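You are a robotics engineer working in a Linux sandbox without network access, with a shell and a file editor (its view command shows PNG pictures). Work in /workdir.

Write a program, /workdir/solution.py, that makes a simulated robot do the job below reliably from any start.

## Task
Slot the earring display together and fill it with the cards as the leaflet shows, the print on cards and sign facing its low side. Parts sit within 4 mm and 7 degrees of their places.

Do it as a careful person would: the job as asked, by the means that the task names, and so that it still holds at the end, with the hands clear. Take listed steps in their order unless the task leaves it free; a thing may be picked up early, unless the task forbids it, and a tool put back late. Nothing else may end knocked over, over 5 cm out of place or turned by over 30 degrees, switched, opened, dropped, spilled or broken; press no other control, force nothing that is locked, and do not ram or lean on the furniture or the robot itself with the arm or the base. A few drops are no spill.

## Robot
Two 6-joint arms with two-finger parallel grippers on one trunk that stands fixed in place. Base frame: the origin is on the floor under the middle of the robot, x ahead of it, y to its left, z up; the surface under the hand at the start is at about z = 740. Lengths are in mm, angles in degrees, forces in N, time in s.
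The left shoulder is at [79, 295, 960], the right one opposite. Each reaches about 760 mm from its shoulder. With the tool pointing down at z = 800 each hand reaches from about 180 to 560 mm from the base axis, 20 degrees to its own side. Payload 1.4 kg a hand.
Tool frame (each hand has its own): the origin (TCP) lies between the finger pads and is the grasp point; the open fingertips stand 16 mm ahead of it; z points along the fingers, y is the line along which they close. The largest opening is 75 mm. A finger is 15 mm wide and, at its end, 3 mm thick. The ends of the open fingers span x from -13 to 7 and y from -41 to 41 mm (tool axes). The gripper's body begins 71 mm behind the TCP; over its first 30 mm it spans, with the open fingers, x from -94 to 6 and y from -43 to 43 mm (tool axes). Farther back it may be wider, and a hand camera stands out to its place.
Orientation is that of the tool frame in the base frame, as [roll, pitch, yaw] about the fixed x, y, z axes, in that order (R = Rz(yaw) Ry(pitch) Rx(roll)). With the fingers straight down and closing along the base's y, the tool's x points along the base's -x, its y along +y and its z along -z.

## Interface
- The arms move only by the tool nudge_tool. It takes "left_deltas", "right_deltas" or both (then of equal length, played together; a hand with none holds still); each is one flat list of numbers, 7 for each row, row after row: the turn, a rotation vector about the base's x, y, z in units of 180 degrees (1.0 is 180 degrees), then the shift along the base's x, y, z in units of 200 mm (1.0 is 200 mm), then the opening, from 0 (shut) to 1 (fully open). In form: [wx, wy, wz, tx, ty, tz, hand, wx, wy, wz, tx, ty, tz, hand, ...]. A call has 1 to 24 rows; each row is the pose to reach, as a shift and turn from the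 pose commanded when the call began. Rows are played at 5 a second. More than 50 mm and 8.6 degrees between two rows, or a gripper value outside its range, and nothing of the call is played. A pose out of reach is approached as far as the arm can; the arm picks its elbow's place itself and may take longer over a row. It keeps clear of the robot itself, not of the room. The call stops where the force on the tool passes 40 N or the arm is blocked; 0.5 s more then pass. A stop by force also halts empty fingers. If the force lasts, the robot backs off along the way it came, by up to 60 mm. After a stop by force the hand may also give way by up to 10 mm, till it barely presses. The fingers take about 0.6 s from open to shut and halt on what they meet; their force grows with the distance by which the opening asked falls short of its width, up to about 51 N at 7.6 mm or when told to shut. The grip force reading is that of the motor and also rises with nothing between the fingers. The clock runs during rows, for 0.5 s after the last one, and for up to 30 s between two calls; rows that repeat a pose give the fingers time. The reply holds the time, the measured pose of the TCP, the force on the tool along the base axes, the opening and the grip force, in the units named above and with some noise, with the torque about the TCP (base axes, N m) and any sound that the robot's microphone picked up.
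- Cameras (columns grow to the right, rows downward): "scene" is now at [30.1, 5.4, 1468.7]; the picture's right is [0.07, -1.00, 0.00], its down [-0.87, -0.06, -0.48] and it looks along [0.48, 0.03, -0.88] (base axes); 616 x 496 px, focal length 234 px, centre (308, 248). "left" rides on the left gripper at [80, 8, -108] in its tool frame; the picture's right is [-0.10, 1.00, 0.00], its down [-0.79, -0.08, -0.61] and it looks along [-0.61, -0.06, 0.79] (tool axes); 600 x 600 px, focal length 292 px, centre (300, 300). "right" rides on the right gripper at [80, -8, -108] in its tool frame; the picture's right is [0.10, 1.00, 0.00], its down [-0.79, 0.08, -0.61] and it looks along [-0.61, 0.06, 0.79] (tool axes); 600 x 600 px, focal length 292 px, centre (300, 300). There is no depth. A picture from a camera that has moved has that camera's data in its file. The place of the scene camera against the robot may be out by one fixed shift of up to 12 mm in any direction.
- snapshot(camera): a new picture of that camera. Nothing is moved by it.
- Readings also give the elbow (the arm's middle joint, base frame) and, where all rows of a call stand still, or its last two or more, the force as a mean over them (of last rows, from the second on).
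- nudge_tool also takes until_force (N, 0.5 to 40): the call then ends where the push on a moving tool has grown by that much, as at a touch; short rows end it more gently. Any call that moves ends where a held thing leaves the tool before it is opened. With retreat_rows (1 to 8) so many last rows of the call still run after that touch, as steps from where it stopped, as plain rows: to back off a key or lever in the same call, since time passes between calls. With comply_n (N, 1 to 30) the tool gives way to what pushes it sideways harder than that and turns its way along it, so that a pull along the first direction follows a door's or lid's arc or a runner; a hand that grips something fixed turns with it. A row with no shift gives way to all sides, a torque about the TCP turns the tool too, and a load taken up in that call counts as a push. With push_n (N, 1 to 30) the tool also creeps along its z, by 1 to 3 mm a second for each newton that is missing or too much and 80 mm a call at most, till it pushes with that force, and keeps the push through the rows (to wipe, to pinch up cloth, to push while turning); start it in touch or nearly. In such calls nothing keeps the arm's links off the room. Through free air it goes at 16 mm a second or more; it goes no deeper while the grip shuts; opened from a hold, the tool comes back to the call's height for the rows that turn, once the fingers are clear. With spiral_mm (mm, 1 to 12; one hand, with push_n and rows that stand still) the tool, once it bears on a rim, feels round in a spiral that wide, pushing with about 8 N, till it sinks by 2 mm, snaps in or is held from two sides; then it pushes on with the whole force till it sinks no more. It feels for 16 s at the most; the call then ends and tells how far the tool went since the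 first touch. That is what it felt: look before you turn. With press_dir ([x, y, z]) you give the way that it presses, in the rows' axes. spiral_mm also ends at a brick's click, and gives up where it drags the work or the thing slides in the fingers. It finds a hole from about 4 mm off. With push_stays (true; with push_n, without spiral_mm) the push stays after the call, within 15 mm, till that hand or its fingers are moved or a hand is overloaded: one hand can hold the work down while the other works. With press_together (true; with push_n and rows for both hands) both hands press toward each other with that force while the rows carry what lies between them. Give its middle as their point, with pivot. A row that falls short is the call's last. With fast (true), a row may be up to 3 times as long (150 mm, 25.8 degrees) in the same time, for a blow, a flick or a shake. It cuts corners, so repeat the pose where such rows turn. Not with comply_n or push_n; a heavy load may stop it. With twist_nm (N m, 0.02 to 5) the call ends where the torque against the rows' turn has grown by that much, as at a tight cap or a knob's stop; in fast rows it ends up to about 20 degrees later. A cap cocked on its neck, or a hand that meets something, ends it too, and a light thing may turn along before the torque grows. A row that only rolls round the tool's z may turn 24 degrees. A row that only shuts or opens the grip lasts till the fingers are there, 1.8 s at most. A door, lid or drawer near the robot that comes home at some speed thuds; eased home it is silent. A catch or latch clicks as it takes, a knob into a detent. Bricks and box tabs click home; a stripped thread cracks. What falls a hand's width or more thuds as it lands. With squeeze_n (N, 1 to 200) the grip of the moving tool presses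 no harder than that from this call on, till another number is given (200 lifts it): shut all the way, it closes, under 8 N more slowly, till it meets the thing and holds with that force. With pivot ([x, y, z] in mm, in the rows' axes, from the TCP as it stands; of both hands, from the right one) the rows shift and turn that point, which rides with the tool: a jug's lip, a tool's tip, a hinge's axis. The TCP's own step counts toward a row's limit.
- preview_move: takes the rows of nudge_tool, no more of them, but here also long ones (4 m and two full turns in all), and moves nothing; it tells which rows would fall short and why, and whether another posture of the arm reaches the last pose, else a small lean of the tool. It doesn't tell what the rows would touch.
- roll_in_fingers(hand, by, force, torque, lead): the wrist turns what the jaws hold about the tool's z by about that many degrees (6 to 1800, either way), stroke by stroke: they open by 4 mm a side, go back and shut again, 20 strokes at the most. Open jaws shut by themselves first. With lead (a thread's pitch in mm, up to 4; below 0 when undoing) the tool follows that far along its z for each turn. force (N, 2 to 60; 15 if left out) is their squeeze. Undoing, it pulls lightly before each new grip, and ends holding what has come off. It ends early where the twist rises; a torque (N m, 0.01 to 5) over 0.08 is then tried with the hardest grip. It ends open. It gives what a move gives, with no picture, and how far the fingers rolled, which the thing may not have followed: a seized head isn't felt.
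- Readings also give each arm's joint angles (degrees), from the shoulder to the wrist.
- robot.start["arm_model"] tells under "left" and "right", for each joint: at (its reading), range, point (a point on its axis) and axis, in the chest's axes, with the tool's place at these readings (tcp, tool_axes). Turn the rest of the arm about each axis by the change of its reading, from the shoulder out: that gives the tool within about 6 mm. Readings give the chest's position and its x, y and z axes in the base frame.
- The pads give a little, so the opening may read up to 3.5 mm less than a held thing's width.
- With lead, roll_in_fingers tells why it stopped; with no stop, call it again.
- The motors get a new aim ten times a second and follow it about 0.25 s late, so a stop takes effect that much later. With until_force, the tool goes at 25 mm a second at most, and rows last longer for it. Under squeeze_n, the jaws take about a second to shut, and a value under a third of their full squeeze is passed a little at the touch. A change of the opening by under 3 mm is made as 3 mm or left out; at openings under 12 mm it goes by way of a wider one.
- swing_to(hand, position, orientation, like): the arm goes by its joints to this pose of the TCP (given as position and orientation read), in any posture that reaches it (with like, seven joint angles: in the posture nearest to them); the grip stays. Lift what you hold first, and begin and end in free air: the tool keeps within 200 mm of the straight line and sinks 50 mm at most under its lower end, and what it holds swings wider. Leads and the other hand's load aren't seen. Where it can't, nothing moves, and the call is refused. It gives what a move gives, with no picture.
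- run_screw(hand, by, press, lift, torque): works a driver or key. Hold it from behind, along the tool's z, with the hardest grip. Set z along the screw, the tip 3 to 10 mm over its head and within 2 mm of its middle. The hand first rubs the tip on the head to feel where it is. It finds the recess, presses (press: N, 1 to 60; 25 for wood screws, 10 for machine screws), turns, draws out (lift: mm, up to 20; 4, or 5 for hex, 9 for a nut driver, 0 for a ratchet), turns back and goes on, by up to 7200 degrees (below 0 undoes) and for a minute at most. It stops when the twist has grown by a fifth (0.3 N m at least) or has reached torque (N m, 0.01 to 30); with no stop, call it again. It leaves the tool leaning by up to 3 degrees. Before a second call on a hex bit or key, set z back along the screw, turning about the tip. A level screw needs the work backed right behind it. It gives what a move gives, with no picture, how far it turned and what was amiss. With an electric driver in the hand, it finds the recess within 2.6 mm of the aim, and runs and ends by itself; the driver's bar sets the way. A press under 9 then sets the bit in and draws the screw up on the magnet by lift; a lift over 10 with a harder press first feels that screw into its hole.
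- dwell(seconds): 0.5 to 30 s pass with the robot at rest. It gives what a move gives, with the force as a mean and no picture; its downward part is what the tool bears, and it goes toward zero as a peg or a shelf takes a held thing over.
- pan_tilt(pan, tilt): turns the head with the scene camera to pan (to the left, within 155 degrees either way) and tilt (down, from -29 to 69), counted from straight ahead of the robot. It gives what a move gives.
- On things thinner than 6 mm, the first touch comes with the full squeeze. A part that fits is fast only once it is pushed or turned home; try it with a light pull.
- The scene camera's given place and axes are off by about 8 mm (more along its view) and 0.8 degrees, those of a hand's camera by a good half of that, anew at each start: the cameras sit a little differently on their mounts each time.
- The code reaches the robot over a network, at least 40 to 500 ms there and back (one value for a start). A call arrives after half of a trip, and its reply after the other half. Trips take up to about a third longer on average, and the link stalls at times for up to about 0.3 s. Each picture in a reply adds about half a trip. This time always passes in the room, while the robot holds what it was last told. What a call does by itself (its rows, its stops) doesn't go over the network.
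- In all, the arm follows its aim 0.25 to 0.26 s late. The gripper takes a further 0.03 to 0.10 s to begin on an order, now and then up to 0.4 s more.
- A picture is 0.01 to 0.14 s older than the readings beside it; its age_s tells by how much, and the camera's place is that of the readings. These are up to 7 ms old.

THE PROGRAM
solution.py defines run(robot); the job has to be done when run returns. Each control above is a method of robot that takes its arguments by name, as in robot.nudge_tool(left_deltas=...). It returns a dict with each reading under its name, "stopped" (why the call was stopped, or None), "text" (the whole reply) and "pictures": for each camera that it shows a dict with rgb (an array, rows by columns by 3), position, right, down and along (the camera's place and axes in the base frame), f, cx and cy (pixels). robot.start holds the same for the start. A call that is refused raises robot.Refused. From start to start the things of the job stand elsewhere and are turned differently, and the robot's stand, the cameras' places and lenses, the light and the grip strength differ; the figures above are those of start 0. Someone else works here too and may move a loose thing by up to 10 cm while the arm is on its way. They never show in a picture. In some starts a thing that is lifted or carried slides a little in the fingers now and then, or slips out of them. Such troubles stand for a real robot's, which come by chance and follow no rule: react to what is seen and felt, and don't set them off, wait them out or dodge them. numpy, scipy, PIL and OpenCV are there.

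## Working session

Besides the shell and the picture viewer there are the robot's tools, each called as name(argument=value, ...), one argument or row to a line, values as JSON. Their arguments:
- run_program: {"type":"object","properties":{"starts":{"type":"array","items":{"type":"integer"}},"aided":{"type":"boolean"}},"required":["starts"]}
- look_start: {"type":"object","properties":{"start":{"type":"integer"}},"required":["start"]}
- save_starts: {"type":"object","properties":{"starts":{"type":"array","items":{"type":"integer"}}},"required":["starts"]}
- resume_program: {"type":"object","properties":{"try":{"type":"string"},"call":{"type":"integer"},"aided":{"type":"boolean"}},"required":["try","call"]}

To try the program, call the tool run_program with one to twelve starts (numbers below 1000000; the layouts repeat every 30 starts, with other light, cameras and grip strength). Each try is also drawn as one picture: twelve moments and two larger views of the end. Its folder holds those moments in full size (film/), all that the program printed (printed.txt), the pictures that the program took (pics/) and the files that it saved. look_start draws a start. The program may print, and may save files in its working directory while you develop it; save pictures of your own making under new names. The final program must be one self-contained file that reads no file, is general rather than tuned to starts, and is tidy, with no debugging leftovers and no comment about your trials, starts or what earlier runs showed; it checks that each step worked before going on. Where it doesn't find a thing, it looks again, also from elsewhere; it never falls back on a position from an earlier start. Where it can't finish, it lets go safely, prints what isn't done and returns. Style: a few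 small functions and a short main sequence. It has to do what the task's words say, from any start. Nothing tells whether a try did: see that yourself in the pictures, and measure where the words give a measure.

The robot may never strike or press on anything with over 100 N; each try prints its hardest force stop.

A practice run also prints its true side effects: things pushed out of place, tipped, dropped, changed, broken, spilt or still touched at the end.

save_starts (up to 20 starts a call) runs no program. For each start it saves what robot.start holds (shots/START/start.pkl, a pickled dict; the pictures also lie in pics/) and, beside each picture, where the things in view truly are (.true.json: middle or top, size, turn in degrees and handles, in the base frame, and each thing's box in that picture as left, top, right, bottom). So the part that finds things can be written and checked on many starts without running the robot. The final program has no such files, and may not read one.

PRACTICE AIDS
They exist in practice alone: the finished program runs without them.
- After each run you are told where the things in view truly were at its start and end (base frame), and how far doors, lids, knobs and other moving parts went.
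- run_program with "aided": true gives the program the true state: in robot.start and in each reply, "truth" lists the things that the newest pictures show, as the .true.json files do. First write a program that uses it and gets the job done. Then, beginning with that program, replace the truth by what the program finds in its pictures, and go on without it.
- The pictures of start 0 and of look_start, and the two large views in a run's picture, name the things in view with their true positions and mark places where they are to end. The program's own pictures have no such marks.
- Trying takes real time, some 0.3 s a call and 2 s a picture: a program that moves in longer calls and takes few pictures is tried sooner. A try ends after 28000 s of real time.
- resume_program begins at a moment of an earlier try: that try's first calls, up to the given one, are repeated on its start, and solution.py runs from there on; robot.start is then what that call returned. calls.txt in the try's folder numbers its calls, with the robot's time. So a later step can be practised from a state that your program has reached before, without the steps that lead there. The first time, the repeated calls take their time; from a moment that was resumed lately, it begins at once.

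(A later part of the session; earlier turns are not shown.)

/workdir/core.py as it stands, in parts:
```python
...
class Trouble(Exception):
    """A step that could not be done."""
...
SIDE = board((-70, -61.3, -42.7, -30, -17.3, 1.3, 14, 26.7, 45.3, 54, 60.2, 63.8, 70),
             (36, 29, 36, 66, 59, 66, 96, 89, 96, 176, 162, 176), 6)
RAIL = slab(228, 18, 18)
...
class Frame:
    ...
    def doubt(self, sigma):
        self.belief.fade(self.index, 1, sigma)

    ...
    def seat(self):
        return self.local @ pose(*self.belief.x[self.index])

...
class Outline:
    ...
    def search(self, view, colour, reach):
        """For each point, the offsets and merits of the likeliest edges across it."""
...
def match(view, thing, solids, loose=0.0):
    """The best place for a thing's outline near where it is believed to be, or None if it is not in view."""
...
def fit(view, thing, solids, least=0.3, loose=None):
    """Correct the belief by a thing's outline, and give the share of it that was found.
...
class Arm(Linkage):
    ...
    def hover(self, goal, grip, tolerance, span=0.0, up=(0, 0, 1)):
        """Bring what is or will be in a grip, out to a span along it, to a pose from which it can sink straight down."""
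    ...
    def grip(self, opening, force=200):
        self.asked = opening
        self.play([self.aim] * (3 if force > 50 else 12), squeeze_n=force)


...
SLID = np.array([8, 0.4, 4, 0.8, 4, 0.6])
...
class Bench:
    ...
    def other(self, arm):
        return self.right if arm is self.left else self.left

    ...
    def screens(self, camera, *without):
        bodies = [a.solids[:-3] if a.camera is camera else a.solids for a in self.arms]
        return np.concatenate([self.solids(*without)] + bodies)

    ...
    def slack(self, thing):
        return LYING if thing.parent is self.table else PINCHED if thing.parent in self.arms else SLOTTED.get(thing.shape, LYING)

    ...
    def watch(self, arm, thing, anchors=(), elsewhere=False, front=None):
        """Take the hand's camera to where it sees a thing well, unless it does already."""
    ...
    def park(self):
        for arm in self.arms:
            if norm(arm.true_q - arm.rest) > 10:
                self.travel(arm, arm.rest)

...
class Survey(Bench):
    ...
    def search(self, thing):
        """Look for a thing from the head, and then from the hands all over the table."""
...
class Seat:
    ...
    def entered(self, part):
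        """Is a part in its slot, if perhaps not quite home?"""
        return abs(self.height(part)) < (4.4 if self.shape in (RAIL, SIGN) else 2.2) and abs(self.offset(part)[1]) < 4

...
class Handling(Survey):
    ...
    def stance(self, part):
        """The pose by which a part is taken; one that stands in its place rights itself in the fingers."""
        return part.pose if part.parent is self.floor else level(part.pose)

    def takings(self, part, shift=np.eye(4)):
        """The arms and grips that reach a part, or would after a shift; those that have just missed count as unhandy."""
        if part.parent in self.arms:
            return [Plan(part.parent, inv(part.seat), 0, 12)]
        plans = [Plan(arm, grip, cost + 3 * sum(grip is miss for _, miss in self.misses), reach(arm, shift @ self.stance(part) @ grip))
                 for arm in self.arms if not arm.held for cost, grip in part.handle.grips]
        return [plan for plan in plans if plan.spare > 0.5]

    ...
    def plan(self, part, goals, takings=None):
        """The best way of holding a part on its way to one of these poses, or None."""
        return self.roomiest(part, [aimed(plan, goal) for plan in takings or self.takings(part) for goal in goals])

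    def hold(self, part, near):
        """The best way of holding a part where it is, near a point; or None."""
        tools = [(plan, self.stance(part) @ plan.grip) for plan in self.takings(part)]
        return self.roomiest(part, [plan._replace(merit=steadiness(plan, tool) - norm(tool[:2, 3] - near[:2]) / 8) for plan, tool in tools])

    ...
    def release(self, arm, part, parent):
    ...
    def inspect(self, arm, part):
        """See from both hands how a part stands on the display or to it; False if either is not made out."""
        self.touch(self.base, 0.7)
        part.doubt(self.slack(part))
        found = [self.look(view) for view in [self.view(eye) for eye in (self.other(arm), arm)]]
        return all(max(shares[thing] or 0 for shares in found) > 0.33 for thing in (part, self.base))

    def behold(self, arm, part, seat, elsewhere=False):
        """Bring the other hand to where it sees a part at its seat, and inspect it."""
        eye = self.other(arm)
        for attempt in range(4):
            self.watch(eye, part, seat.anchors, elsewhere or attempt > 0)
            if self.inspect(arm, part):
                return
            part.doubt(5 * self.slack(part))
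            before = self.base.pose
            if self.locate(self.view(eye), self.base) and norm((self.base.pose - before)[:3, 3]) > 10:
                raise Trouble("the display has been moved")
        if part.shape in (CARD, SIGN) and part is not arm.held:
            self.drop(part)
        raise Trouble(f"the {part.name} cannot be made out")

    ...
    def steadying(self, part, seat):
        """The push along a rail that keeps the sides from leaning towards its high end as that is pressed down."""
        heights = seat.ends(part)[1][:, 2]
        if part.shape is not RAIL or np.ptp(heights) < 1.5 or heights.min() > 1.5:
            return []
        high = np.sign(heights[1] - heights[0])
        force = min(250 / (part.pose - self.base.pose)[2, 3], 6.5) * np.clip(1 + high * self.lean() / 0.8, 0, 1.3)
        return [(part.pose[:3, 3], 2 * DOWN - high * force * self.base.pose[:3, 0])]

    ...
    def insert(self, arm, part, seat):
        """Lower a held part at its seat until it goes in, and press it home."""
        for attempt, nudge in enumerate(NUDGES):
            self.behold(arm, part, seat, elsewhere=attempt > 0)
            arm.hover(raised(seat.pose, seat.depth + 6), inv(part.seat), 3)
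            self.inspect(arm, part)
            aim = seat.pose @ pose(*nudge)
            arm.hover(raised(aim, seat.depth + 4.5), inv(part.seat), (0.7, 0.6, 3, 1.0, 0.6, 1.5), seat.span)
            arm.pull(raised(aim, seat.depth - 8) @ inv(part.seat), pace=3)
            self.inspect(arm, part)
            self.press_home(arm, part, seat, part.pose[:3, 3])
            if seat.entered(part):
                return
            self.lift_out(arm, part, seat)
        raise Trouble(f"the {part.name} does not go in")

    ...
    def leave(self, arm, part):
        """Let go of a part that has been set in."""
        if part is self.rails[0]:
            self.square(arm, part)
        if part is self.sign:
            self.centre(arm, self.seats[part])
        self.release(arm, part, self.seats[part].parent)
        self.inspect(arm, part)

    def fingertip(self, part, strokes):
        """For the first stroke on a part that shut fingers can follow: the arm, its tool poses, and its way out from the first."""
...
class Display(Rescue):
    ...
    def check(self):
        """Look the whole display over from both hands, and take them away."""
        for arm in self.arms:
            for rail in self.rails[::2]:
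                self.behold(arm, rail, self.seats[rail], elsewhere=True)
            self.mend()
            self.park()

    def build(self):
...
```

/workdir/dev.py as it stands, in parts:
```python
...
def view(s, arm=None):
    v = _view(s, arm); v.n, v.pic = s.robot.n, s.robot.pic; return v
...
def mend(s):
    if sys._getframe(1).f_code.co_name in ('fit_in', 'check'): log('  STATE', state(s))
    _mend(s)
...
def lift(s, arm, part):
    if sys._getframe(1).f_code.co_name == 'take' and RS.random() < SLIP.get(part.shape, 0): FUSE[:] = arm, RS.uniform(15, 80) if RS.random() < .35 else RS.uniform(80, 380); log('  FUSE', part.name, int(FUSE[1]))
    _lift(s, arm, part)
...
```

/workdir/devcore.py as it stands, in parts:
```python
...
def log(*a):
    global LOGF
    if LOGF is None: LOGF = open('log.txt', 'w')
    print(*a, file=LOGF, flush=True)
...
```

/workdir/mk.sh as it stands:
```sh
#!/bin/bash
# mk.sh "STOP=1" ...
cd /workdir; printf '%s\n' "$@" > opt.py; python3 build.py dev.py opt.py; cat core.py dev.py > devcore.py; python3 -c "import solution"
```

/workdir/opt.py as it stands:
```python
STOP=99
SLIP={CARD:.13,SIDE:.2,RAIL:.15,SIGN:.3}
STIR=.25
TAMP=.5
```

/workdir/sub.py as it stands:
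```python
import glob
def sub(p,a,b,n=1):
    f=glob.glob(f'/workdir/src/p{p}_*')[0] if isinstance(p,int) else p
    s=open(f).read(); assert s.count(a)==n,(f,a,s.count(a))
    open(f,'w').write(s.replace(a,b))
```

```bash
cd /workdir && cat src/p5_bench.py && cat rl.sh
```

```text
# ---------------------------------------------------------------- the work place

PLATE = np.array([block((-75, 160), (-420, 420), (788, 895))])
SHOULDERS = np.array([block((15, 110), (y - 50, y + 50), (895, 1060)) for y in (-300, 300)])
FREE = 18.0
# how far a thing may shift at a touch: on the table, in the fingers, and in a slot
LYING = np.array([1, 1, 0.003, 0.001, 0.001, 0.4])
PINCHED = np.array([0.6, 0.1, 0.6, 0.2, 0.8, 0.15])
SLID = np.array([8, 0.4, 4, 0.8, 4, 0.6])
ROUGHLY = np.array([2.5, 2.5, 2.5, 5, 5, 5])
SLOTTED = {SIDE: np.array([0.2, 0.15, 0.3, 0.9, 0.2, 0.1]), RAIL: np.array([0.6, 0.2, 0.5, 0.6, 0.25, 0.1]),
           CARD: np.array([0.3, 0.2, 0.3, 1.5, 0.3, 0.4]), SIGN: np.array([0.6, 0.3, 0.3, 1.0, 0.15, 0.15])}


class Bench:
    """The robot, the things that it has found, and the ways between them."""

    def __init__(self, robot):
        self.robot, self.belief, self.random = robot, Belief(), np.random.default_rng(0)
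        self.table = Frame(self.belief, None, pose(z=TABLE_Z), (0, 0, 2, 0.1, 0.1, 0))
        self.floor = Frame(self.belief, self.table, np.eye(4), np.zeros(6))  # what has fallen lies on this, any way round
        self.arms = self.left, self.right = [Arm(robot, self.belief, name) for name in ("left", "right")]
        self.head = Frame(self.belief, None, np.eye(4), (7, 7, 11, 0.6, 0.6, 0.6))
        self.things, self.seats, self.free, self.heights = [], {}, None, np.full(CELLS.shape[:2], TABLE_Z)
        self.margin, self.edge = 40.0, 0.0
        for arm in self.arms:
            self.belief.observe(self.table, arm, inv(self.table.pose) @ arm.pose, np.diag([0.06, 0.06, 0.06, 0, 0, 0]))
            fit(View(robot.start["pictures"][arm.name], arm.camera), arm.fingers, NOTHING)

    def other(self, arm):
        return self.right if arm is self.left else self.left

    def solids(self, *without):
        standing = [t.solids for t in self.things if t not in without and t.parent not in self.arms]
        return np.concatenate([PLATE] + standing)

    def clearance(self, arm, without=(), extra=NOTHING, alone=False):
        """A function that tells how far the arm, at some joint angles with some hand, is from everything."""
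        fixed = np.concatenate([self.solids(*without), extra])
        other = np.concatenate([self.other(arm).solids, self.other(arm).claim])

        def clear(q, hand):
            body = arm.body(q, hand)
            points = np.concatenate([body.reshape(-1, 3), body.mean(1)])
            least = min(gap(body, fixed, 50), gap(body[:-1], SHOULDERS, 50), (points[:, 2] - self.heights[cell_of(points)]).min())
            if body[:-2, :, 0].min() < PLATE[..., 0].max() + 60:
                least = min(least, gap(body[:-2], moved(arm.misreading(q), PLATE), 50) - 5)
            return least if alone else min(least, gap(body, other, 75) - 25)
        return clear

    # ---- looking

    def view(self, arm=None):
        """A new picture from a hand, once it has come to rest, or from the head."""
        if arm:
            arm.read(self.robot.dwell(seconds=0.5))
            return View(self.robot.snapshot(camera=arm.name)["pictures"][arm.name], arm.camera)
        picture = self.robot.snapshot(camera="scene")["pictures"]["scene"]
        self.head.local = camera_read(picture)
        return View(picture, self.head)

    def screens(self, camera, *without):
        bodies = [a.solids[:-3] if a.camera is camera else a.solids for a in self.arms]
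        return np.concatenate([self.solids(*without)] + bodies)

    def drop(self, part):
        """Count a part as fallen."""
        self.things.remove(part)
        self.seats.pop(part, None)
        part.put(self.floor, inv(self.floor.pose) @ part.pose, ROUGHLY)

    def slack(self, thing):
        return LYING if thing.parent is self.table else PINCHED if thing.parent in self.arms else SLOTTED.get(thing.shape, LYING)

    def touch(self, bearer, hard=1.0):
        """Allow for a thing, and all that stands on it, having shifted a little."""
        for thing in self.things:
            if thing.bearer is bearer:
                self.belief.fade(thing.index, 1 if thing is bearer else 0.9, self.slack(thing) * (hard if thing is bearer else 1))

    def look(self, view):
        """Fit all things in a picture, the surest and plainest first; gives the share of each that was found."""
        def plain(thing):
            outline = Outline(view, thing.shape, inv(view.camera.pose) @ thing.pose, NOTHING)
            return thing.parent is self.table, len(outline.pixels) * thing.shape.size[1] * (3 if thing.shape is BASE else 1)
        for arm in self.arms:
            if view.camera is arm.camera and arm.opening > 25 and not arm.held:
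                fit(view, arm.fingers, NOTHING, 0.6)
        for thing in self.things:
            if thing.parent is self.table:
                thing.doubt(LYING * (0.2 if thing.shape is BASE else 0.5))
        return {thing: fit(view, thing, self.screens(view.camera), loose=SLID if thing.parent in self.arms else 4 * self.slack(thing))
                for thing in sorted(self.things, key=plain, reverse=True) if thing.colour}

    def haze(self, camera, thing, anchors, solids):
        """How unsure a thing would be against the anchors after a picture from this camera pose."""
        def information(t):
            own = Outline(Lens(), t.shape, inv(camera) @ t.pose, moved(inv(t.pose), solids)).information(0.6)[1]
            back = adjoint(inv(t.pose) @ thing.pose)
            return back.T @ own @ back
        loose = inv(sum(map(information, anchors)) + np.diag([0.3, 0.3, 0.3, 3, 3, 3])) if anchors else np.zeros((6, 6))
        seen = information(thing)
        return inv(inv(np.eye(6) + seen @ loose) @ seen + 0.1 * np.eye(6)).diagonal()

    def viewpoints(self, arm, middle, front, count):
        """Random joint angles from which the hand's camera sees a point, if need be from a front, clear of everything."""
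        clear, hand, found = self.clearance(arm), arm.hand, []
        least = (-180, min(15, (930 - middle[2]) / 4), 170, -30, -28, 14) if self.margin == FREE else (-180, 30, 270, -30, -28, 14)
        for turn, slope, far, roll, across, up in self.random.uniform(least, (180, 75, 380, 30, 28, 36), (3000, 6)):
            sight = pose(*middle, rz=turn) @ pose(ry=90 + slope) @ pose(z=-far, rz=90 + roll)
            q = arm.joints(sight @ pose(rx=-up) @ pose(ry=across) @ inv(arm.camera.seat))
            if arm.leeway(q) > 4 and (front is None or sight[:3, 2] @ front < -0.6) and clear(q, hand) > self.margin + 5:
                found.append(q)
                if len(found) == count:
                    break
        return found

    def watch(self, arm, thing, anchors=(), elsewhere=False, front=None):
        """Take the hand's camera to where it sees a thing well, unless it does already."""
        middle, weights = thing.solids.mean((0, 1)), (1, 1, 1, 0.3, 1, 1)
        solids, now = np.concatenate([self.solids(), self.other(arm).solids]), arm.true_q

        def cost(q):
            screens = np.concatenate([solids, arm.body(q, arm.hand)[:-3]])
            way = norm(q - now)
            haze = np.sqrt(self.haze(arm.tool(q) @ arm.camera.seat, thing, anchors, screens) @ weights)
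            return haze * (1 + way / 500) * (3 if elsewhere and way < 35 else 1) * (0.7 if way == 0 else 1)
        options = self.viewpoints(arm, middle, front, 40) + [now] * (not elsewhere)
        for q in sorted(options, key=cost)[:6]:
            way = [] if q is now else self.route(arm, q)
            if way is not None:
                return self.go(arm, way)
        raise Trouble(f"no way to look at the {thing.name}")

    # ---- moving

    def wander(self, arm, q, towards):
        """Joint angles a random step on: up and in towards the shoulder, or part of the way to others."""
        if self.random.random() < 0.5:
            return q + (towards - q) * self.random.uniform(0, 0.7, 6) + self.random.normal((0, -5, 0, 0, 0, 0), 7)
        tool = arm.tool(q)
        inward = unit((arm.shoulder - tool)[:3, 3] * (1, 1, 0)) * self.random.uniform(-0.1, 1.2)
        return arm.joints(pose(*self.random.uniform(15, 130) * (inward + self.random.normal((0, 0, 1), 0.2))) @ tool)

    def route(self, arm, goal):
        """Joint angles that lead the arm to a goal clear of everything, by a wide margin and with its load over the table if it can; or None."""
        clear, hand = self.clearance(arm), arm.hand
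        ends = [(arm.tool(q), clear(q, hand)) for q in (arm.true_q, goal)]

        def passable(q):
            here = arm.tool(q)[:3, 3]
            need = min(margin, *(max(room - 3, min(room - 0.5, 3)) + 0.15 * norm(here - tool[:3, 3]) for tool, room in ends))
            return here[0] > min(edge + 90, *(tool[0, 3] - 8 for tool, _ in ends)) and clear(q, hand) >= need

        def joined(a, b):
            dense = arm.steps(a, b, 16)[::-1]
            return all(map(passable, dense[0::4] + dense[2::4] + dense[1::2]))

        def shortened(way):
            far = next((k for k in range(len(way) - 1, 1, -1) if joined(way[0], way[k])), 1)
            return way[far:] if far == len(way) - 1 else [way[far]] + shortened(way[far:])
        wide = max(self.margin, 32)
        for margin, edge, tries in [(wide, self.edge, 150)] * bool(arm.held) + [(wide, -999, 150), (self.margin, -999, 900)]:
            if joined(arm.true_q, goal):
                return [goal]
            trees = [[arm.true_q]], [[goal]]
            for k in range(tries):
                own, other = trees[k % 2], trees[1 - k % 2]
                branch = own[self.random.integers(len(own))]
                q = self.wander(arm, branch[-1], other[0][0])
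                if arm.leeway(q) > 2 and joined(branch[-1], q):
                    own.append(branch + [q])
                    near = min(other, key=lambda b: norm(b[-1] - q))
                    if joined(q, near[-1]):
                        return shortened(near + own[-1][::-1] if k % 2 else own[-1] + near[::-1])
        return None

    def go(self, arm, way):
        if way:
            arm.recount()
            arm.follow([q for q in way for _ in range(2)][:-1])

    def travel(self, arm, goal, then=(), stay=False):
        """Go to a goal; unless it is to stay, the other arm makes way if it is too near there or at the joint angles that follow."""
        other = self.other(arm)
        crowded = not stay and any(gap(arm.body(q, arm.hand), other.solids, 70) < 25 + FREE for q in [goal, *then])
        way = None if crowded else self.route(arm, goal)
        if way is None and not stay and norm(other.true_q - other.rest) > 10:
            self.go(other, self.route(other, other.rest))
            way = self.route(arm, goal)
        if way is None:
            raise Trouble(f"no free way for the {arm.name} arm")
        self.go(arm, way)

    def park(self):
        for arm in self.arms:
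            if norm(arm.true_q - arm.rest) > 10:
                self.travel(arm, arm.rest)

    def way_out(self, arm, clear, tool, hand, rise=0.0):
        """Joint angles from a tool pose, first risen upright, out to free air; and the least room on that way."""
        inward = unit((arm.shoulder - tool)[:3, 3] * (1, 1, 0))
        best = None, -99.0
        for direction in unit(np.array([(0, 0, 1), (0, 0, 1) - tool[:3, 2], 0.45 * inward + (0, 0, 1), -tool[:3, 2]])):
            way, least = [], 99.0
            for length in range(0, 150, 8):
                way.append(arm.joints(pose(*direction * length) @ raised(tool, rise)))
                room = clear(way[-1], hand)
                least = min(least, arm.leeway(way[-1]), room + max(4 - length / 4, 0))
                if least <= best[1] or least < 0:
                    break
                if room > FREE - length / 16 and length >= 16:
                    best = way, least
                    break
            if best[1] > 5:
                break
        return best
#!/bin/bash
# rl.sh RUN : rescue digest
grep -h "FUSE\|TROUBLE\|RECOVER\|find_fallen\|hand_over\|transfer\| pinch \|^STEP\|GIVE UP\|TEXT.*out of\|^  RESEAT" /workdir/runs/*$1/log.txt | grep -v "log(" | sed 's/ cpu[0-9 ]*$//; s/ real [0-9]*//; s/; the commanded.*//; s/arm was stopped//; s/ None$//' | cut -c1-${2:-140} | awk '/RECOVER/{printf "R%s ", $2; next} /^STEP/{printf "[%s] ", $2; next} /RESEAT/{printf "rs "; next} {print}'
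```

```bash
cd /workdir && sed -n 113,335p runs/041_start98/log.txt | grep -v " look \| go \| hover " | cut -c1-190
```

```text
  STATE LEAN-0.2 side h0.6 x-0.2 r-0.0; side h0.2 x0.1 r-0.3;
STEP 3 set_rails call 191 t 353.0 real 546 cpu 56
 191 t353 raking ease13.0 [288.1 -111.1 91.8] None
 191 t353 plan rail right [0.0 0.0 20.0] tilt15 flip0 lean0
 204 t382 close_on rail True w17.5 off[-0.2 0.0 -0.7 0.0 0.2 0.0]
   DOWN rail [0.4 -0.8 6.4] [0.7 -0.3 7.0] r-0.1
   pressed [0.0 0.0 -7.0] -> [0.2 -0.7 -0.7] [1.2 -0.3 0.5] r-0.1 lean0.8
   squared [0.0 0.0 -14.0] [-4.5 0.0 -0.0] -> [-0.1 -0.6 -0.6] [1.1 -0.2 0.4] r-0.0 lean0.7
   squared [0.0 0.0 -14.0] [-5.7 0.0 -0.0] -> [-0.1 -0.5 -0.6] [1.0 -0.1 0.5] r-0.0 lean0.7
   squared [0.0 0.0 -14.0] [-7.0 0.0 -0.0] -> [-0.2 -0.4 -0.5] [0.9 -0.2 0.6] r-0.0 lean0.7
   squared [0.0 0.0 -14.0] [-8.2 0.0 0.0] -> [-0.4 -0.4 -0.6] [0.6 -0.1 0.5] r0.1 lean-1.2
   squared [0.0 0.0 -14.0] [10.0 -0.0 0.0] -> [0.8 -0.4 -0.6] [0.7 -0.1 1.0] r-0.0 lean2.6
  STATE LEAN1.4 side h0.2 x0.0 r1.6; side h0.4 x0.4 r1.2; rail h3.1 x0.3 r-0.0;
  RESEAT rail [0.5 0.0 1.7 -0.0 -0.9 0.1]
 278 t481 hold rail o32 right [60.0 0.0 20.0] tilt-0 flip1 lean0 m6.2
 288 t496 close_on rail True w17.5 off[-0.9 0.0 0.1 -0.0 -1.0 0.0]
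   DOWN rail [0.3 0.2 -0.3] [1.3 0.0 3.5] r0.0
   pressed [-3.4 0.0 -2.0] [0.0 0.0 -7.0] -> [-0.4 0.2 -0.3] [0.8 -0.3 -0.5] r-0.1 lean1.4
   squared [0.0 0.0 -14.0] [-5.9 0.0 -0.0] -> [-0.4 0.2 -0.4] [0.9 -0.3 -0.5] r0.1 lean1.3
   squared [0.0 0.0 -14.0] [-6.9 0.0 -0.0] -> [-0.3 0.3 -0.5] [0.9 -0.2 -0.5] r0.3 lean1.1
   squared [0.0 0.0 -14.0] [-7.8 0.0 -0.0] -> [-0.2 0.4 -0.6] [0.9 -0.2 -0.5] r0.4 lean0.3
  STATE LEAN0.2 side h0.9 x0.4 r0.4; side h0.2 x0.2 r0.0; rail h-0.4 x0.7 r0.3;
 323 t535 raking ease12.1 [225.2 -162.1 87.9] None
 323 t535 plan rail right [0.0 0.0 20.0] tilt0 flip0 lean0
 334 t558 close_on rail True w17.5 off[0.4 0.0 0.3 0.0 -0.3 0.0]
   DOWN rail [-1.1 -0.1 7.1] [0.3 0.0 6.8] r0.0
   pressed [0.0 0.0 -7.0] -> [-0.5 -0.3 0.3] [0.6 -0.3 0.1] r-0.2 lean1.7
  STATE LEAN1.6 side h0.2 x0.2 r2.4; side h0.5 x0.1 r0.9; rail h0.1 x-0.0 r-0.0; rail h0.4 x0.0 r1.2;
 380 t633 raking ease13.0 [245.0 147.5 76.4] None
 380 t633 plan rail right [-30.0 0.0 20.0] tilt0 flip0 lean0
 389 t655 locate rail False [244.1 148.5 76.4]
 394 t672 locate rail True [236.0 235.9 76.7]
 394 t672 close_on rail False w32.3
 394 t672 plan rail left [60.0 0.0 20.0] tilt-0 flip1 lean0
 405 t691 close_on rail True w17.5 off[-0.1 0.0 0.5 -0.0 -0.0 0.0]
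   DOWN rail [0.2 0.5 6.6] [1.0 0.3 7.3] r0.3
   pressed [0.0 0.0 -7.0] -> [-0.3 -0.2 0.0] [0.5 0.1 0.4] r0.3 lean1.8
  STATE LEAN1.8 side h0.1 x-0.1 r2.5; side h0.0 x0.1 r1.1; rail h0.1 x0.2 r0.5; rail h0.4 x0.1 r0.9; rail h0.4 x0.1 r0.5;
  RESEAT rail [0.2 0.1 -0.1 0.5 -0.1 -0.1]
 444 t748 hold rail o32 right [0.0 0.0 20.0] tilt-15 flip1 lean0 m10.2
 457 t777 close_on rail True w17.5 off[0.2 -0.0 -0.6 -0.0 -0.0 -0.0]
   squared [0.0 0.0 -14.0] [-6.7 -0.0 0.0] -> [-0.8 -0.1 -0.1] [1.4 -0.1 -0.3] r0.0 lean1.5
   squared [0.0 0.0 -14.0] [-7.2 -0.0 -0.0] -> [-0.9 -0.2 -0.1] [1.3 -0.1 -0.2] r0.0 lean0.7
   squared [0.0 0.0 -14.0] [-6.9 -0.0 -0.0] -> [-1.0 -0.2 0.0] [1.1 -0.0 -0.4] r-0.0 lean0.6
   squared [0.0 0.0 -14.0] [-8.1 -0.0 -0.0] -> [-1.0 -0.2 -0.0] [0.8 0.0 -0.2] r0.0 lean0.4
  STATE LEAN0.4 side h0.5 x0.0 r0.9; side h-0.2 x-0.4 r-0.2; rail h-0.0 x-0.2 r0.3; rail h6.2 x0.0 r1.2; rail h6.1 x-0.1 r-0.1;
  RESEAT rail [-0.4 0.0 3.4 1.3 -1.7 0.1]
 500 t834 hold rail o32 right [60.0 0.0 20.0] tilt-0 flip1 lean0 m5.6
 512 t853 close_on rail True w17.5 off[-0.8 0.0 1.7 -0.0 -1.2 0.0]
   DOWN rail [-0.7 -0.5 0.3] [0.1 -0.6 5.7] r-0.0
   pressed [-5.0 -0.0 -2.0] [-0.0 0.0 -7.0] -> [-1.2 -0.0 0.1] [-0.4 -0.2 -0.6] r-0.3 lean0.3
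  STATE LEAN0.2 side h0.3 x0.4 r0.5; side h0.2 x-0.4 r-0.1; rail h-0.3 x-0.4 r0.1; rail h0.0 x-0.6 r0.0; rail h5.8 x-0.3 r-0.1;
  RESEAT rail [-0.3 -0.1 3.1 -0.2 -1.6 0.3]
 535 t881 hold rail o32 right [60.0 0.0 20.0] tilt-0 flip1 lean0 m5.6
 545 t895 close_on rail True w17.5 off[1.4 -0.0 -0.9 -0.0 -1.9 0.0]
   DOWN rail [-0.6 -1.0 0.5] [-0.0 -0.3 6.0] r0.0
   pressed [-8.5 -0.1 -2.0] [-0.0 0.0 -7.0] -> [-18.7 -1.4 7.6] [-18.2 0.5 0.4] r0.5 lean0.2
   DOWN rail [3.9 0.1 9.3] [3.8 -1.7 17.5] r-0.2
   eased [-0.0 0.0 -2.5] [-1.5 0.0 -0.0] [0.0 1.5 0.0] -> [3.8 0.0 8.3] [3.5 -1.7 17.6] r-0.5 lean-0.4
   eased [-0.0 0.0 -2.5] [-2.7 0.0 0.0] [0.0 2.7 0.0] -> [3.6 0.0 7.3] [3.2 -1.7 17.5] r-0.8 lean-0.4
   eased [-0.0 0.0 -2.5] [-3.9 -0.0 -0.0] [-0.0 3.9 0.0] -> [3.4 -0.0 6.6] [3.0 -1.6 17.4] r-1.1 lean-0.4
   eased [-0.0 0.0 -2.5] [-3.9 0.0 0.0] [0.0 3.9 0.0] -> [3.3 0.1 6.0] [2.9 -1.5 17.4] r-1.4 lean-0.4
```

```bash
cd /workdir && ls runs | awk -F_ '{print $1}' | sort | uniq -c | tr '\n' ' '; du -sh runs; cat > st.py <<'E'
import re,glob,sys
for f in sorted(glob.glob('runs/0[34]*/log.txt')):
    lean=None; down=None; hold=None
    for l in open(f):
        m=re.search(r'LEAN(-?[\d.]+)',l)
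        if m: lean=float(m[1])
        m=re.search(r'(hold|plan) rail.*?\[(-?[\d.]+)',l)
        if m: hold=m[2]
        if 'DOWN rail' in l: down=re.findall(r'\[(.*?)\]',l)
        m=re.match(r'\s+pressed \[(\S+) \S+ -2.0\] \[\S+ \S+ (\S+)\] -> \[(.*?)\] \[(.*?)\].*lean(\S+)',l)
        if m: print(f[5:-8], 'x',hold,'lat',m[1],'dn',m[2],'h',down[0].split()[2],down[1].split()[2],'->',m[3].split()[2],m[4].split()[2],'x',m[3].split()[0],'lean',lean,m[5])
        m=re.search(r'lean(-?[\d.]+)$',l.strip())
        if m and ('pressed' in l or 'squared' in l): lean=float(m[1]); down=re.findall(r'\[(.*?)\]',l)[-2:]
E
python3 st.py | awk '{l=$5<0?-$5:$5; print l, $0}' | sort -n | cut -d' ' -f2- | awk 'NR%1==0' | tail -90
```

```text
      1 002       1 004       1 005       1 006      12 007       2 008       1 009       1 010       6 011       2 012       3 013       1 014       1 015       1 016       1 017       1 018       1 019       1 020       1 021       6 022       6 023       3 024       1 025       6 026      12 027       1 028       1 029       1 030       1 031       1 032       5 033       6 034      12 035       3 036      12 037       1 038      12 039      12 040      12 041 3.5G	runs
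034_start53 x 60.0 lat -0.0 dn -7.0 h -0.1 7.1 -> 0.1 0.2 x -0.3 lean -1.1 0.3
034_start54 x -60.0 lat -0.0 dn -11.9 h 0.1 2.6 -> 0.3 2.6 x -1.0 lean -1.2 -1.2
034_start54 x -60.0 lat -0.0 dn -16.1 h 0.3 2.6 -> 0.3 2.7 x -1.0 lean -1.2 -1.2
034_start54 x -60.0 lat -0.0 dn -16.1 h 0.3 2.7 -> 0.3 2.6 x -1.0 lean -1.2 -1.3
034_start8 x 0.0 lat -0.0 dn -11.9 h 0.2 3.2 -> 0.2 0.5 x -1.1 lean -1.3 -1.4
041_start104 x -60.0 lat -0.0 dn -7.0 h 3.9 -0.2 -> -0.4 -0.2 x -0.4 lean 0.1 0.1
041_start104 x 60.0 lat -0.0 dn -11.9 h 1.8 -0.1 -> 0.4 -0.1 x -0.8 lean 0.9 0.8
041_start95 x -60.0 lat -0.0 dn -7.0 h 2.5 -0.6 -> -0.1 -0.5 x -0.9 lean 0.9 -0.6
041_start95 x -60.0 lat -0.0 dn -7.0 h 3.4 -1.1 -> -0.5 -1.2 x -0.7 lean 1.1 0.3
041_start95 x 0.0 lat -0.0 dn -11.9 h 0.5 3.4 -> 0.4 0.5 x -1.6 lean -0.4 -1.7
034_start53 x -50.0 lat 0.0 dn -11.9 h 2.5 0.5 -> -0.0 0.5 x -0.1 lean 1.0 1.2
034_start53 x 0.0 lat 0.0 dn -7.0 h 1.7 -0.2 -> -0.3 -0.1 x -0.9 lean 1.1 0.3
034_start54 x -60.0 lat 0.0 dn -11.9 h 0.3 2.7 -> 0.1 1.8 x -0.3 lean -1.1 -0.9
034_start54 x -60.0 lat 0.0 dn -16.1 h 0.1 1.8 -> 0.1 0.7 x -0.4 lean -0.9 -0.9
034_start54 x 0.0 lat 0.0 dn -11.9 h -1.0 2.5 -> -0.6 2.4 x -2.0 lean -0.8 -0.9
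034_start54 x 0.0 lat 0.0 dn -16.1 h -0.6 2.4 -> -0.7 2.2 x -2.2 lean -0.9 -0.8
034_start54 x 50.0 lat 0.0 dn -11.9 h 0.1 5.2 -> -0.1 3.4 x -0.7 lean -1.3 -1.3
034_start54 x 50.0 lat 0.0 dn -16.1 h -0.1 3.4 -> 0.1 0.6 x -0.8 lean -1.3 -1.3
034_start54 x 60.0 lat 0.0 dn -7.0 h -0.4 2.9 -> -0.4 -0.1 x -0.1 lean -1.2 -0.4
034_start54 x 60.0 lat 0.0 dn -7.0 h -0.4 3.8 -> -0.6 0.1 x -0.7 lean -1.0 -0.3
034_start54 x 60.0 lat 0.0 dn -7.0 h -0.5 3.1 -> -0.6 0.2 x -0.6 lean -1.3 -0.8
034_start54 x 60.0 lat 0.0 dn -7.0 h -0.8 2.0 -> -1.1 -0.0 x -0.2 lean -0.9 -0.6
034_start54 x 60.0 lat 0.0 dn -7.0 h -1.0 3.9 -> -0.7 0.2 x -0.5 lean -0.8 0.2
041_start102 x 60.0 lat 0.0 dn -7.0 h -0.4 3.7 -> -0.6 -0.3 x -0.3 lean -0.1 -0.2
041_start118 x 60.0 lat 0.0 dn -7.0 h -0.1 6.3 -> -0.3 -0.3 x -0.4 lean -0.5 0.5
041_start93 x 60.0 lat 0.0 dn -7.0 h -0.5 1.9 -> -0.6 -0.8 x 0.3 lean -1.4 -0.5
041_start95 x -60.0 lat 0.0 dn -7.0 h 1.8 -0.6 -> -0.7 -0.5 x -0.6 lean 1.1 0.2
034_start53 x 60.0 lat -0.1 dn -7.0 h 0.1 4.1 -> -0.1 -0.0 x -0.4 lean -0.6 -0.1
034_start54 x 0.0 lat -0.1 dn -16.1 h -0.7 2.2 -> -0.9 2.1 x -2.4 lean -0.8 -0.8
041_start118 x 60.0 lat -0.1 dn -7.0 h -0.3 3.6 -> -0.6 -0.6 x 0.0 lean -0.5 0.0
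041_start100 x 0.0 lat 0.2 dn -11.9 h 2.5 0.3 -> -0.2 0.3 x -0.7 lean 0.5 1.3
041_start118 x 60.0 lat -0.8 dn -7.0 h 0.2 3.2 -> 0.1 -0.3 x -1.0 lean -0.3 -0.3
034_start8 x 60.0 lat 1.2 dn -16.1 h 1.7 -0.0 -> 1.0 -0.1 x -0.5 lean 0.6 0.7
041_start104 x 60.0 lat -1.5 dn -7.0 h -0.9 3.6 -> -1.3 -0.4 x -0.4 lean -0.1 0.2
041_start111 x -50.0 lat 1.7 dn -11.9 h 2.7 0.5 -> 1.9 0.4 x 1.1 lean 0.7 0.6
034_start13 x 60.0 lat 1.9 dn -16.1 h 2.1 0.2 -> 0.0 0.1 x 0.6 lean 0.6 0.6
041_start103 x 60.0 lat -2.2 dn -7.0 h 0.0 3.6 -> 0.2 0.3 x -0.5 lean -0.3 -0.0
034_start53 x -60.0 lat 2.5 dn -7.0 h 5.5 0.3 -> -0.1 0.3 x 0.7 lean 0.1 -0.6
041_start103 x -30.0 lat 2.9 dn -7.0 h 2.1 0.2 -> 0.1 0.2 x -0.2 lean 0.2 -0.3
041_start95 x 60.0 lat 3.0 dn -11.9 h 4.5 -0.0 -> 1.2 -0.2 x 0.5 lean 0.3 0.9
034_start8 x -60.0 lat 3.1 dn -7.0 h 5.9 0.1 -> -0.1 0.1 x -0.2 lean -0.1 0.1
041_start102 x 60.0 lat -3.3 dn -7.0 h -0.1 3.2 -> -0.1 -0.5 x -0.9 lean -0.2 -0.1
041_start98 x 60.0 lat -3.4 dn -11.9 h 0.1 3.7 -> 0.1 3.6 x 0.9 lean 1.1 0.9
041_start98 x 60.0 lat -3.4 dn -16.1 h 0.1 3.6 -> 0.1 3.5 x 1.1 lean 0.9 0.7
041_start98 x 60.0 lat -3.4 dn -16.1 h 0.1 3.6 -> 0.1 3.6 x 0.8 lean 0.9 0.9
041_start98 x 60.0 lat -3.4 dn -7.0 h -0.3 3.5 -> -0.3 -0.5 x -0.4 lean 1.4 1.4
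041_start98 x 60.0 lat -3.4 dn -7.0 h -0.4 7.4 -> 0.1 3.7 x 0.9 lean 0.2 1.1
041_start118 x 60.0 lat -3.5 dn -7.0 h 0.0 3.1 -> -0.2 -0.3 x -1.0 lean 0.3 -0.9
034_start54 x -60.0 lat 4.1 dn -7.0 h 6.6 -0.2 -> 0.1 0.1 x -0.9 lean 0.1 -1.2
041_start113 x 60.0 lat -4.3 dn -7.0 h 0.3 4.5 -> 0.2 0.3 x -1.1 lean -0.2 0.3
034_start54 x -60.0 lat 4.5 dn -7.0 h 4.4 0.4 -> 0.1 0.1 x 0.5 lean 0.1 -0.7
034_start13 x 60.0 lat 4.6 dn -11.9 h 5.0 0.5 -> 2.1 0.2 x 0.6 lean 0.4 0.6
041_start118 x -30.0 lat 4.6 dn -7.0 h 6.1 -0.4 -> -0.1 -0.7 x 0.0 lean 0.9 -0.3
041_start95 x 60.0 lat -4.6 dn -7.0 h 0.2 2.9 -> 0.1 0.7 x -0.6 lean -0.7 0.8
041_start111 x 60.0 lat -4.7 dn -7.0 h 0.3 6.3 -> 0.1 -0.2 x -0.9 lean -0.1 0.3
041_start113 x 60.0 lat 4.7 dn -11.9 h 4.0 0.2 -> 0.9 0.2 x 0.5 lean 0.2 0.4
041_start95 x 60.0 lat -4.9 dn -7.0 h -0.5 3.1 -> -0.5 0.1 x -0.6 lean 0.3 0.9
041_start98 x 60.0 lat -4.9 dn -16.1 h -0.3 8.3 -> -0.7 7.9 x -1.9 lean 0.9 1.0
041_start98 x 60.0 lat -4.9 dn -16.1 h -0.7 7.9 -> -0.3 7.9 x -2.1 lean 1.0 1.0
041_start98 x 60.0 lat -5.0 dn -7.0 h 0.3 5.7 -> 0.1 -0.6 x -1.2 lean 0.4 0.3
034_start54 x -60.0 lat 5.0 dn -7.0 h 5.2 -0.4 -> 0.1 -0.8 x -0.3 lean -0.4 -0.9
034_start53 x 60.0 lat -5.1 dn -7.0 h -0.0 3.1 -> -0.1 0.3 x -0.6 lean 0.4 0.7
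034_start53 x 60.0 lat -5.1 dn -7.0 h 0.4 2.1 -> 0.2 0.2 x -0.9 lean 0.9 1.1
041_start100 x 60.0 lat -5.1 dn -7.0 h 0.2 1.9 -> 0.2 -0.2 x -0.9 lean 0.5 0.6
041_start98 x 60.0 lat -5.5 dn -16.1 h 0.5 12.3 -> 0.5 12.3 x -0.9 lean -0.1 -0.1
041_start98 x 60.0 lat -5.5 dn -16.1 h 0.5 12.3 -> 0.5 12.3 x -0.9 lean -0.1 -0.1
041_start98 x 60.0 lat -5.7 dn -11.9 h 0.5 12.4 -> 0.5 12.3 x -0.6 lean -0.1 -0.1
041_start93 x -60.0 lat 6.3 dn -7.0 h 4.6 0.1 -> -0.1 1.0 x 0.6 lean -0.2 -0.7
041_start102 x -60.0 lat 7.1 dn -7.0 h 3.4 0.2 -> 0.1 2.5 x 0.5 lean -0.1 -0.1
034_start8 x 60.0 lat -7.8 dn -7.0 h 0.2 9.1 -> 5.0 3.6 x -2.5 lean -0.1 0.2
041_start95 x 60.0 lat -7.8 dn -7.0 h -0.1 2.9 -> 4.5 -0.0 x -1.4 lean 0.1 0.3
041_start113 x 60.0 lat -8.3 dn -7.0 h 0.8 3.5 -> 4.0 0.2 x -1.6 lean 0.3 0.2
034_start13 x 60.0 lat -8.4 dn -7.0 h -0.0 2.3 -> 5.0 0.5 x -1.5 lean 0.4 0.4
034_start54 x -60.0 lat 8.4 dn -7.0 h 2.1 0.0 -> 0.3 2.7 x 0.5 lean -0.9 -1.1
041_start100 x 30.0 lat -8.5 dn -7.0 h 0.2 2.1 -> 2.3 0.0 x -1.0 lean 0.7 0.6
041_start104 x 60.0 lat -8.5 dn -7.0 h 0.1 2.0 -> 1.8 -0.1 x -1.2 lean 0.3 0.9
041_start98 x 60.0 lat -8.5 dn -7.0 h 0.5 6.0 -> 7.6 0.4 x -18.7 lean 0.2 0.2
```

```bash
cd /workdir && ./rl.sh 041_start104 170 | head -40; grep -n "RESEAT" runs/041_start104/log.txt | tail -1
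```

```text
[0] [1] [2] [3] rs rs rs [4] rs    TEXT 690 ['right hand out of reach, approached as far as the arm can: row 1 (row 1: the arm would meet the other arm; short by 4.0 mm and 0.0 degrees)']
  TROUBLE the right arm cannot go that far
R690  711 t1180 transfer right goodFalse [0.0 -0.0 -2.0] tilt-180 flip0 q[31.0, 12.0, 125.0, -58.0, 75.0, -56.0]
 732 t1228 pinch rail left True w17.4/18 F[-1.3 1.1 -0.5]
 737 t1246 hand_over rail now left
 744 t1262 transfer left goodTrue [30.0 0.0 20.0] tilt0 flip0 q[-21.0, -14.0, 158.0, -52.0, -60.0, 98.0]
 767 t1311 pinch rail right True w17.4/18 F[-1.4 -1.3 0.8]
 771 t1327 hand_over rail now right
 778 t1345 transfer right goodFalse [0.0 -0.0 -2.0] tilt-180 flip0 q[23.0, 10.0, 135.0, -55.0, 73.0, -71.0]
 799 t1389 pinch rail left True w17.4/18 F[-1.0 0.1 0.2]
 803 t1403 hand_over rail now left
 811 t1423 transfer left goodTrue [30.0 0.0 20.0] tilt0 flip0 q[-27.0, 24.0, 125.0, -75.0, -70.0, 56.0]
 833 t1470 pinch rail right True w17.4/18 F[0.6 -1.2 0.6]
 837 t1486 hand_over rail now right
 844 t1504 transfer right goodFalse [0.0 -0.0 -2.0] tilt165 flip1 q[25.0, 14.0, 126.0, -76.0, 67.0, 49.0]
 866 t1550 pinch rail left True w17.4/18 F[-1.3 1.3 -1.3]
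 870 t1566 hand_over rail now left
  TROUBLE there is no good grip on the rail
R870  887 t1605 transfer left goodTrue [-30.0 0.0 20.0] tilt-0 flip1 q[-24.0, 26.0, 98.0, -7.0, -66.0, -95.0]
 909 t1651 pinch rail right True w17.4/18 F[-1.5 -0.9 -0.3]
 913 t1665 hand_over rail now right
 922 t1689 transfer right goodFalse [0.0 -0.0 -2.0] tilt-165 flip1 q[6.0, 0.0, 131.0, -26.0, 70.0, 73.0]
 944 t1739 pinch rail left True w17.4/18 F[-0.9 1.8 1.2]
 948 t1752 hand_over rail now left
 956 t1773 transfer left goodTrue [-30.0 0.0 20.0] tilt-0 flip1 q[-26.0, -5.0, 150.0, -55.0, -66.0, 79.0]
 975 t1806 pinch rail right True w17.4/18 F[-0.3 -1.0 0.0]
 979 t1821 hand_over rail now right
 986 t1837 transfer right goodFalse [0.0 -0.0 -2.0] tilt180 flip1 q[28.0, 10.0, 132.0, -53.0, 70.0, -70.0]
 1008 t1885 pinch rail left True w17.4/18 F[-1.1 0.5 0.4]
 1012 t1899 hand_over rail now left
 1020 t1918 transfer left goodTrue [-30.0 0.0 20.0] tilt-15 flip1 q[-34.0, 21.0, 141.0, -71.0, -61.0, 90.0]
 1043 t1971 pinch rail right True w17.4/18 F[-1.1 -1.1 0.2]
 1047 t1986 hand_over rail now right
  TROUBLE there is no good grip on the rail
R1047  1063 t2025 transfer right goodFalse [0.0 -0.0 -2.0] tilt180 flip1 q[10.0, 34.0, 86.0, 51.0, 73.0, 76.0]
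 1083 t2064 pinch rail left True w17.4/18 F[-1.1 0.9 -0.3]
 1088 t2079 hand_over rail now left
 1096 t2097 transfer left goodTrue [60.0 0.0 20.0] tilt0 flip0 q[-17.0, -5.0, 153.0, -71.0, -72.0, -13.0]
 1117 t2133 pinch rail right True w17.4/18 F[-0.7 -1.1 -0.3]
  TROUBLE the left arm fell short
330:  RESEAT rail [-0.2 0.1 1.6 -0.7 0.8 0.1]
```

```bash
cd /workdir && grep -n "^def \|^class \|    def " src/p3_vision.py src/p2_belief.py | cut -c1-150; sed -n '/^def fit/,/^def [a-z]*(/p' src/p3_vision.py | head -90
```

```text
src/p3_vision.py:12:def likeness(rgb, colour):
src/p3_vision.py:24:class Lens:
src/p3_vision.py:25:    def __init__(self, f=292.0, cx=300.0, cy=300.0):
src/p3_vision.py:28:    def project(self, points):
src/p3_vision.py:32:class View(Lens):
src/p3_vision.py:35:    def __init__(self, picture, camera):
src/p3_vision.py:39:    def at(self, pixels):
src/p3_vision.py:44:class Outline:
src/p3_vision.py:47:    def __init__(self, view, shape, seen, solids):
src/p3_vision.py:70:    def information(self, found=1.0):
src/p3_vision.py:74:    def search(self, view, colour, reach):
src/p3_vision.py:93:def align(outline, offsets, merits, root, prior, reach):
src/p3_vision.py:98:    def agreement(z, width):
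src/p3_vision.py:101:    def worth(z, width):
src/p3_vision.py:123:def match(view, thing, solids, loose=0.0):
src/p3_vision.py:127:    def refine(seen, total, limit):
src/p3_vision.py:141:def fit(view, thing, solids, least=0.3, loose=None):
src/p3_vision.py:161:def contrast(view, lines, solids):
src/p3_vision.py:181:def cell_of(points):
src/p3_vision.py:186:def grown(mask, size):
src/p3_vision.py:192:def uncovered(view, solids):
src/p3_vision.py:201:def from_above(view, height, solids):
src/p3_vision.py:209:def bare(rgb, sight):
src/p3_vision.py:218:def candidates(view, thing, solids, count=5):
src/p3_vision.py:243:def lay_of_land(view, known):
src/p3_vision.py:266:def balanced(rgb, table):
src/p3_vision.py:275:def skyline(solids):
src/p3_vision.py:283:class Clue:
src/p3_vision.py:286:    def __init__(self, view, colour, solids, alike, ground):
src/p3_vision.py:304:    def rays(self, rows, columns):
src/p3_vision.py:308:    def spots(self, random, count):
src/p3_vision.py:317:    def merit(self, places, points, areas, near):
src/p3_vision.py:328:def likeliest(clues, shape, guesses, allowed, tops, random):
src/p3_vision.py:337:    def poses(turns, shifts):
src/p3_vision.py:342:    def merit(places):
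src/p2_belief.py:5:class Belief:
src/p2_belief.py:8:    def __init__(self):
src/p2_belief.py:11:    def add(self, sigma):
src/p2_belief.py:17:    def fade(self, index, keep, sigma):
src/p2_belief.py:25:    def between(self, a, b):
src/p2_belief.py:30:    def spread(self, a, b):
src/p2_belief.py:34:    def observe(self, a, b, seen, information, pull=0.0):
src/p2_belief.py:45:class Frame:
src/p2_belief.py:48:    def __init__(self, belief, parent, local, sigma):
src/p2_belief.py:52:    def put(self, parent, local, sigma):
src/p2_belief.py:56:    def doubt(self, sigma):
src/p2_belief.py:59:    def turn(self, M):
src/p2_belief.py:67:    def seat(self):
src/p2_belief.py:71:    def pose(self):
src/p2_belief.py:74:    def place(self):
src/p2_belief.py:81:class Thing(Frame):
src/p2_belief.py:82:    def __init__(self, name, shape, colour, parent, local, sigma):
src/p2_belief.py:87:    def solids(self):
src/p2_belief.py:91:    def bearer(self):
src/p2_belief.py:109:def chain(shoulder, q):
src/p2_belief.py:117:def angles(shoulder, tool):
src/p2_belief.py:132:def weight_torques(poses):
src/p2_belief.py:141:def pose_read(reply, name):
src/p2_belief.py:146:def camera_read(picture):
src/p2_belief.py:152:class Linkage:
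src/p2_belief.py:158:    def __init__(self, belief, name, start):
src/p2_belief.py:169:    def read(self, reply):
src/p2_belief.py:177:    def error(self, torque):
src/p2_belief.py:182:    def true_q(self):
src/p2_belief.py:186:    def pose(self):
src/p2_belief.py:189:    def place(self):
src/p2_belief.py:197:    def joints(self, tool):
src/p2_belief.py:200:    def tool(self, q):
src/p2_belief.py:203:    def misreading(self, q):
src/p2_belief.py:207:    def leeway(self, q):
src/p2_belief.py:212:    def body(self, q, hand):
def fit(view, thing, solids, least=0.3, loose=None):
    """Correct the belief by a thing's outline, and give the share of it that was found.

    Where that is poor, or where a hand holds the thing, it may have shifted by about loose.
    """
    solids = moved(inv(thing.pose), solids)
    best = match(view, thing, solids)
    if best is None:
        return None
    if loose is not None and (best.quality < 0.6 or best.surprise > 25 or isinstance(thing.parent, Linkage)):
        wider = match(view, thing, solids, loose)
        if wider and wider.quality > 0.45 and 120 * (wider.quality - best.quality) - wider.surprise + best.surprise > 16:
            thing.doubt(loose)
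            best = wider
    if best.quality < least or best.surprise > 50:
        return 0.0
    thing.belief.observe(view.camera, thing, best.seen, best.information, best.pull)
    return best.quality


def contrast(view, lines, solids):
```

```bash
cd /workdir && cat > ed.py <<'E'
from sub import sub
sub(7, """        force = min(250 / (part.pose - self.base.pose)[2, 3], 6.5) * np.clip(1 + high * self.lean() / 0.8, 0, 1.3)
""", """        force = min(250 / (part.pose - self.base.pose)[2, 3] * np.clip(1 + high * self.lean() / 0.8, 0, 1.3), 4.8)
""")
sub(7, '''        """The best way of holding a part where it is, near a point; or None."""
        tools = [(plan, self.stance(part) @ plan.grip) for plan in self.takings(part)]
''', '''        """The best way of holding a part where it is, near a point, and squarely if it is in its seat; or None."""
        tools = [(plan, self.stance(part) @ plan.grip) for plan in self.takings(part) if part not in self.seats or abs(plan.grip[2, 1]) < 0.01]
''')
sub(7, """        eye = self.other(arm)
        for attempt in range(4):
            self.watch(eye, part, seat.anchors, elsewhere or attempt > 0)
""", """        eye = self.other(arm)
        for bearer in seat.bearers:
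            if elsewhere and bearer in self.seats:
                bearer.doubt(HEAVED)
        for attempt in range(4):
            self.watch(eye, part, seat.anchors, elsewhere or attempt > 0)
""")
sub(7, """            self.behold(arm, part, seat, elsewhere=attempt > 0)
            arm.hover(""", """            self.behold(arm, part, seat, elsewhere=attempt > 0)
            if any(bearer in self.seats and not self.seats[bearer].entered(bearer) for bearer in seat.bearers):
                raise Trouble(f"what is to bear the {part.name} has come loose")
            arm.hover(""")
sub(7, """        self.release(arm, part, self.seats[part].parent)
        self.inspect(arm, part)
""", """        self.release(arm, part, self.seats[part].parent)
        if not self.inspect(arm, part):
            self.behold(arm, part, self.seats[part])
""")
sub(5, """# how far a thing may shift at a touch: on the table, in the fingers, and in a slot
""", """# how far a thing may shift: on the table, in the fingers, when it has fallen, and in a slot
""")
sub(5, """SLOTTED = {SIDE""", """HEAVED = np.array([0.3, 0.2, 3, 0.5, 1, 0.1])
SLOTTED = {SIDE""")
sub(5, """        return {thing: fit(view, thing, self.screens(view.camera), loose=SLID if thing.parent in self.arms else 4 * self.slack(thing))
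                for thing in sorted(self.things, key=plain, reverse=True) if thing.colour}
""", """        shares = {thing: fit(view, thing, self.screens(view.camera), loose=SLID if thing.parent in self.arms else 4 * self.slack(thing))
                  for thing in sorted(self.things, key=plain, reverse=True) if thing.colour}
        self.unseen = [thing for thing in self.unseen if (shares.get(thing) or 0) < 0.45]
        return shares
""")
sub(5, """        self.margin, self.edge = 40.0, 0.0
""", """        self.margin, self.edge, self.unseen = 40.0, 0.0, []
""")
sub(9, '''        """Look the whole display over from both hands, and take them away."""
        for arm in self.arms:
            for rail in self.rails[::2]:
                self.behold(arm, rail, self.seats[rail], elsewhere=True)
            self.mend()
            self.park()
''', '''        """Look the display over from both hands till every part has been seen in its place, and take them away."""
        self.unseen = list(self.seats)
        for arm in self.arms:
            for part in self.rails[::2] + list(self.seats)[::-1] * (arm is self.right):
                if part in self.unseen or part.shape is RAIL and part not in seen:
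                    self.behold(arm, part, self.seats[part], elsewhere=True)
            self.mend()
            self.park()
''')
sub('dev.py', "if sys._getframe(1).f_code.co_name == 'take' and RS", "if sys._getframe(2).f_code.co_name == 'take' and RS")
E
python3 ed.py; grep -n "look right\|look left\|STEP 9" runs/041_start102/log.txt | tail -12 | cut -c1-200
```

```text
674: 1306 t2318 look right base76 holder78 rail68 rail50 rail59 side39 sign*59 side63 red70 yell68 yell72 gree72 gree70 red67 red75 yell77 gree87
676: 1313 t2327 look left stand60 rail59 rail49 side38 rail56 sign69 side54 red55 gree52 red49 yell0 yell35 red62 gree60 yell53 gree68
677: 1313 t2327 look right base85 holder80 rail71 rail72 side52 rail59 sign65 red71 yell70 yell75 gree61 red73 gree67 red79 yell66
679:STEP 9 check call 1313 t 2327.2 real 3435 cpu 172
681: 1319 t2340 look right base63 holder57 stand85 rail67 rail67 rail57 side49 side70 sign60 gree70 yell78 yell70 red80 yell64 gree69 red83 gree62 red77
682: 1319 t2340 look left stand73 rail64 rail52 side35 rail54 sign60 side57 red55 gree53 red52 yell0 yell35 red61 gree64 yell53 gree72
684: 1324 t2348 look right base61 holder82 stand76 rail66 rail71 rail55 side43 side63 sign60 yell71 red74 gree80 yell69 gree80 red69 gree71 red51 yell80
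685: 1324 t2348 look left stand73 rail62 rail51 side36 rail55 sign64 side54 red53 gree51 red47 yell0 yell32 red62 gree57 yell56 gree71
690: 1334 t2378 look left stand71 base59 rail66 rail68 side46 side59 sign55 red76 red72 red76 yell62 yell67 yell58
691: 1334 t2378 look right 
693: 1339 t2385 look left base78 stand71 rail68 rail64 rail49 side48 side59 sign64 yell62 gree64 yell56 gree69 gree77 yell54 red81 red69 red87
694: 1339 t2385 look right 
```

```bash
cd /workdir && cat > ed.py <<'E'
from sub import sub
sub(9, '''            for part in self.rails[::2] + list(self.seats)[::-1] * (arm is self.right):
                if part in self.unseen or part.shape is RAIL and part not in seen:
                    self.behold(arm, part, self.seats[part], elsewhere=True)
''', '''            for rail in self.rails[::2]:
                self.behold(arm, rail, self.seats[rail], elsewhere=True)
            for part in self.unseen if arm is self.right else ():
                self.behold(arm, part, self.seats[part], elsewhere=True)
''')
E
python3 ed.py; rm -f runs/041_*/look*.z; ./mk.sh STOP=99 && (OMP_NUM_THREADS=1 timeout 550 python3 fake.py 3 2>&1 | tail -5); du -sh runs; du -sh runs/* | sort -h | tail -3
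```

```text
3 site[421.9 -24.3 -102.7] t1097 cpu39 hauls1 aside0 cards10 drawn[0.0 0.0] minJ3 [55, 58, 61, 61] []
2.1G	runs
169M	runs/041_start102
214M	runs/041_start104
223M	runs/041_start98
```

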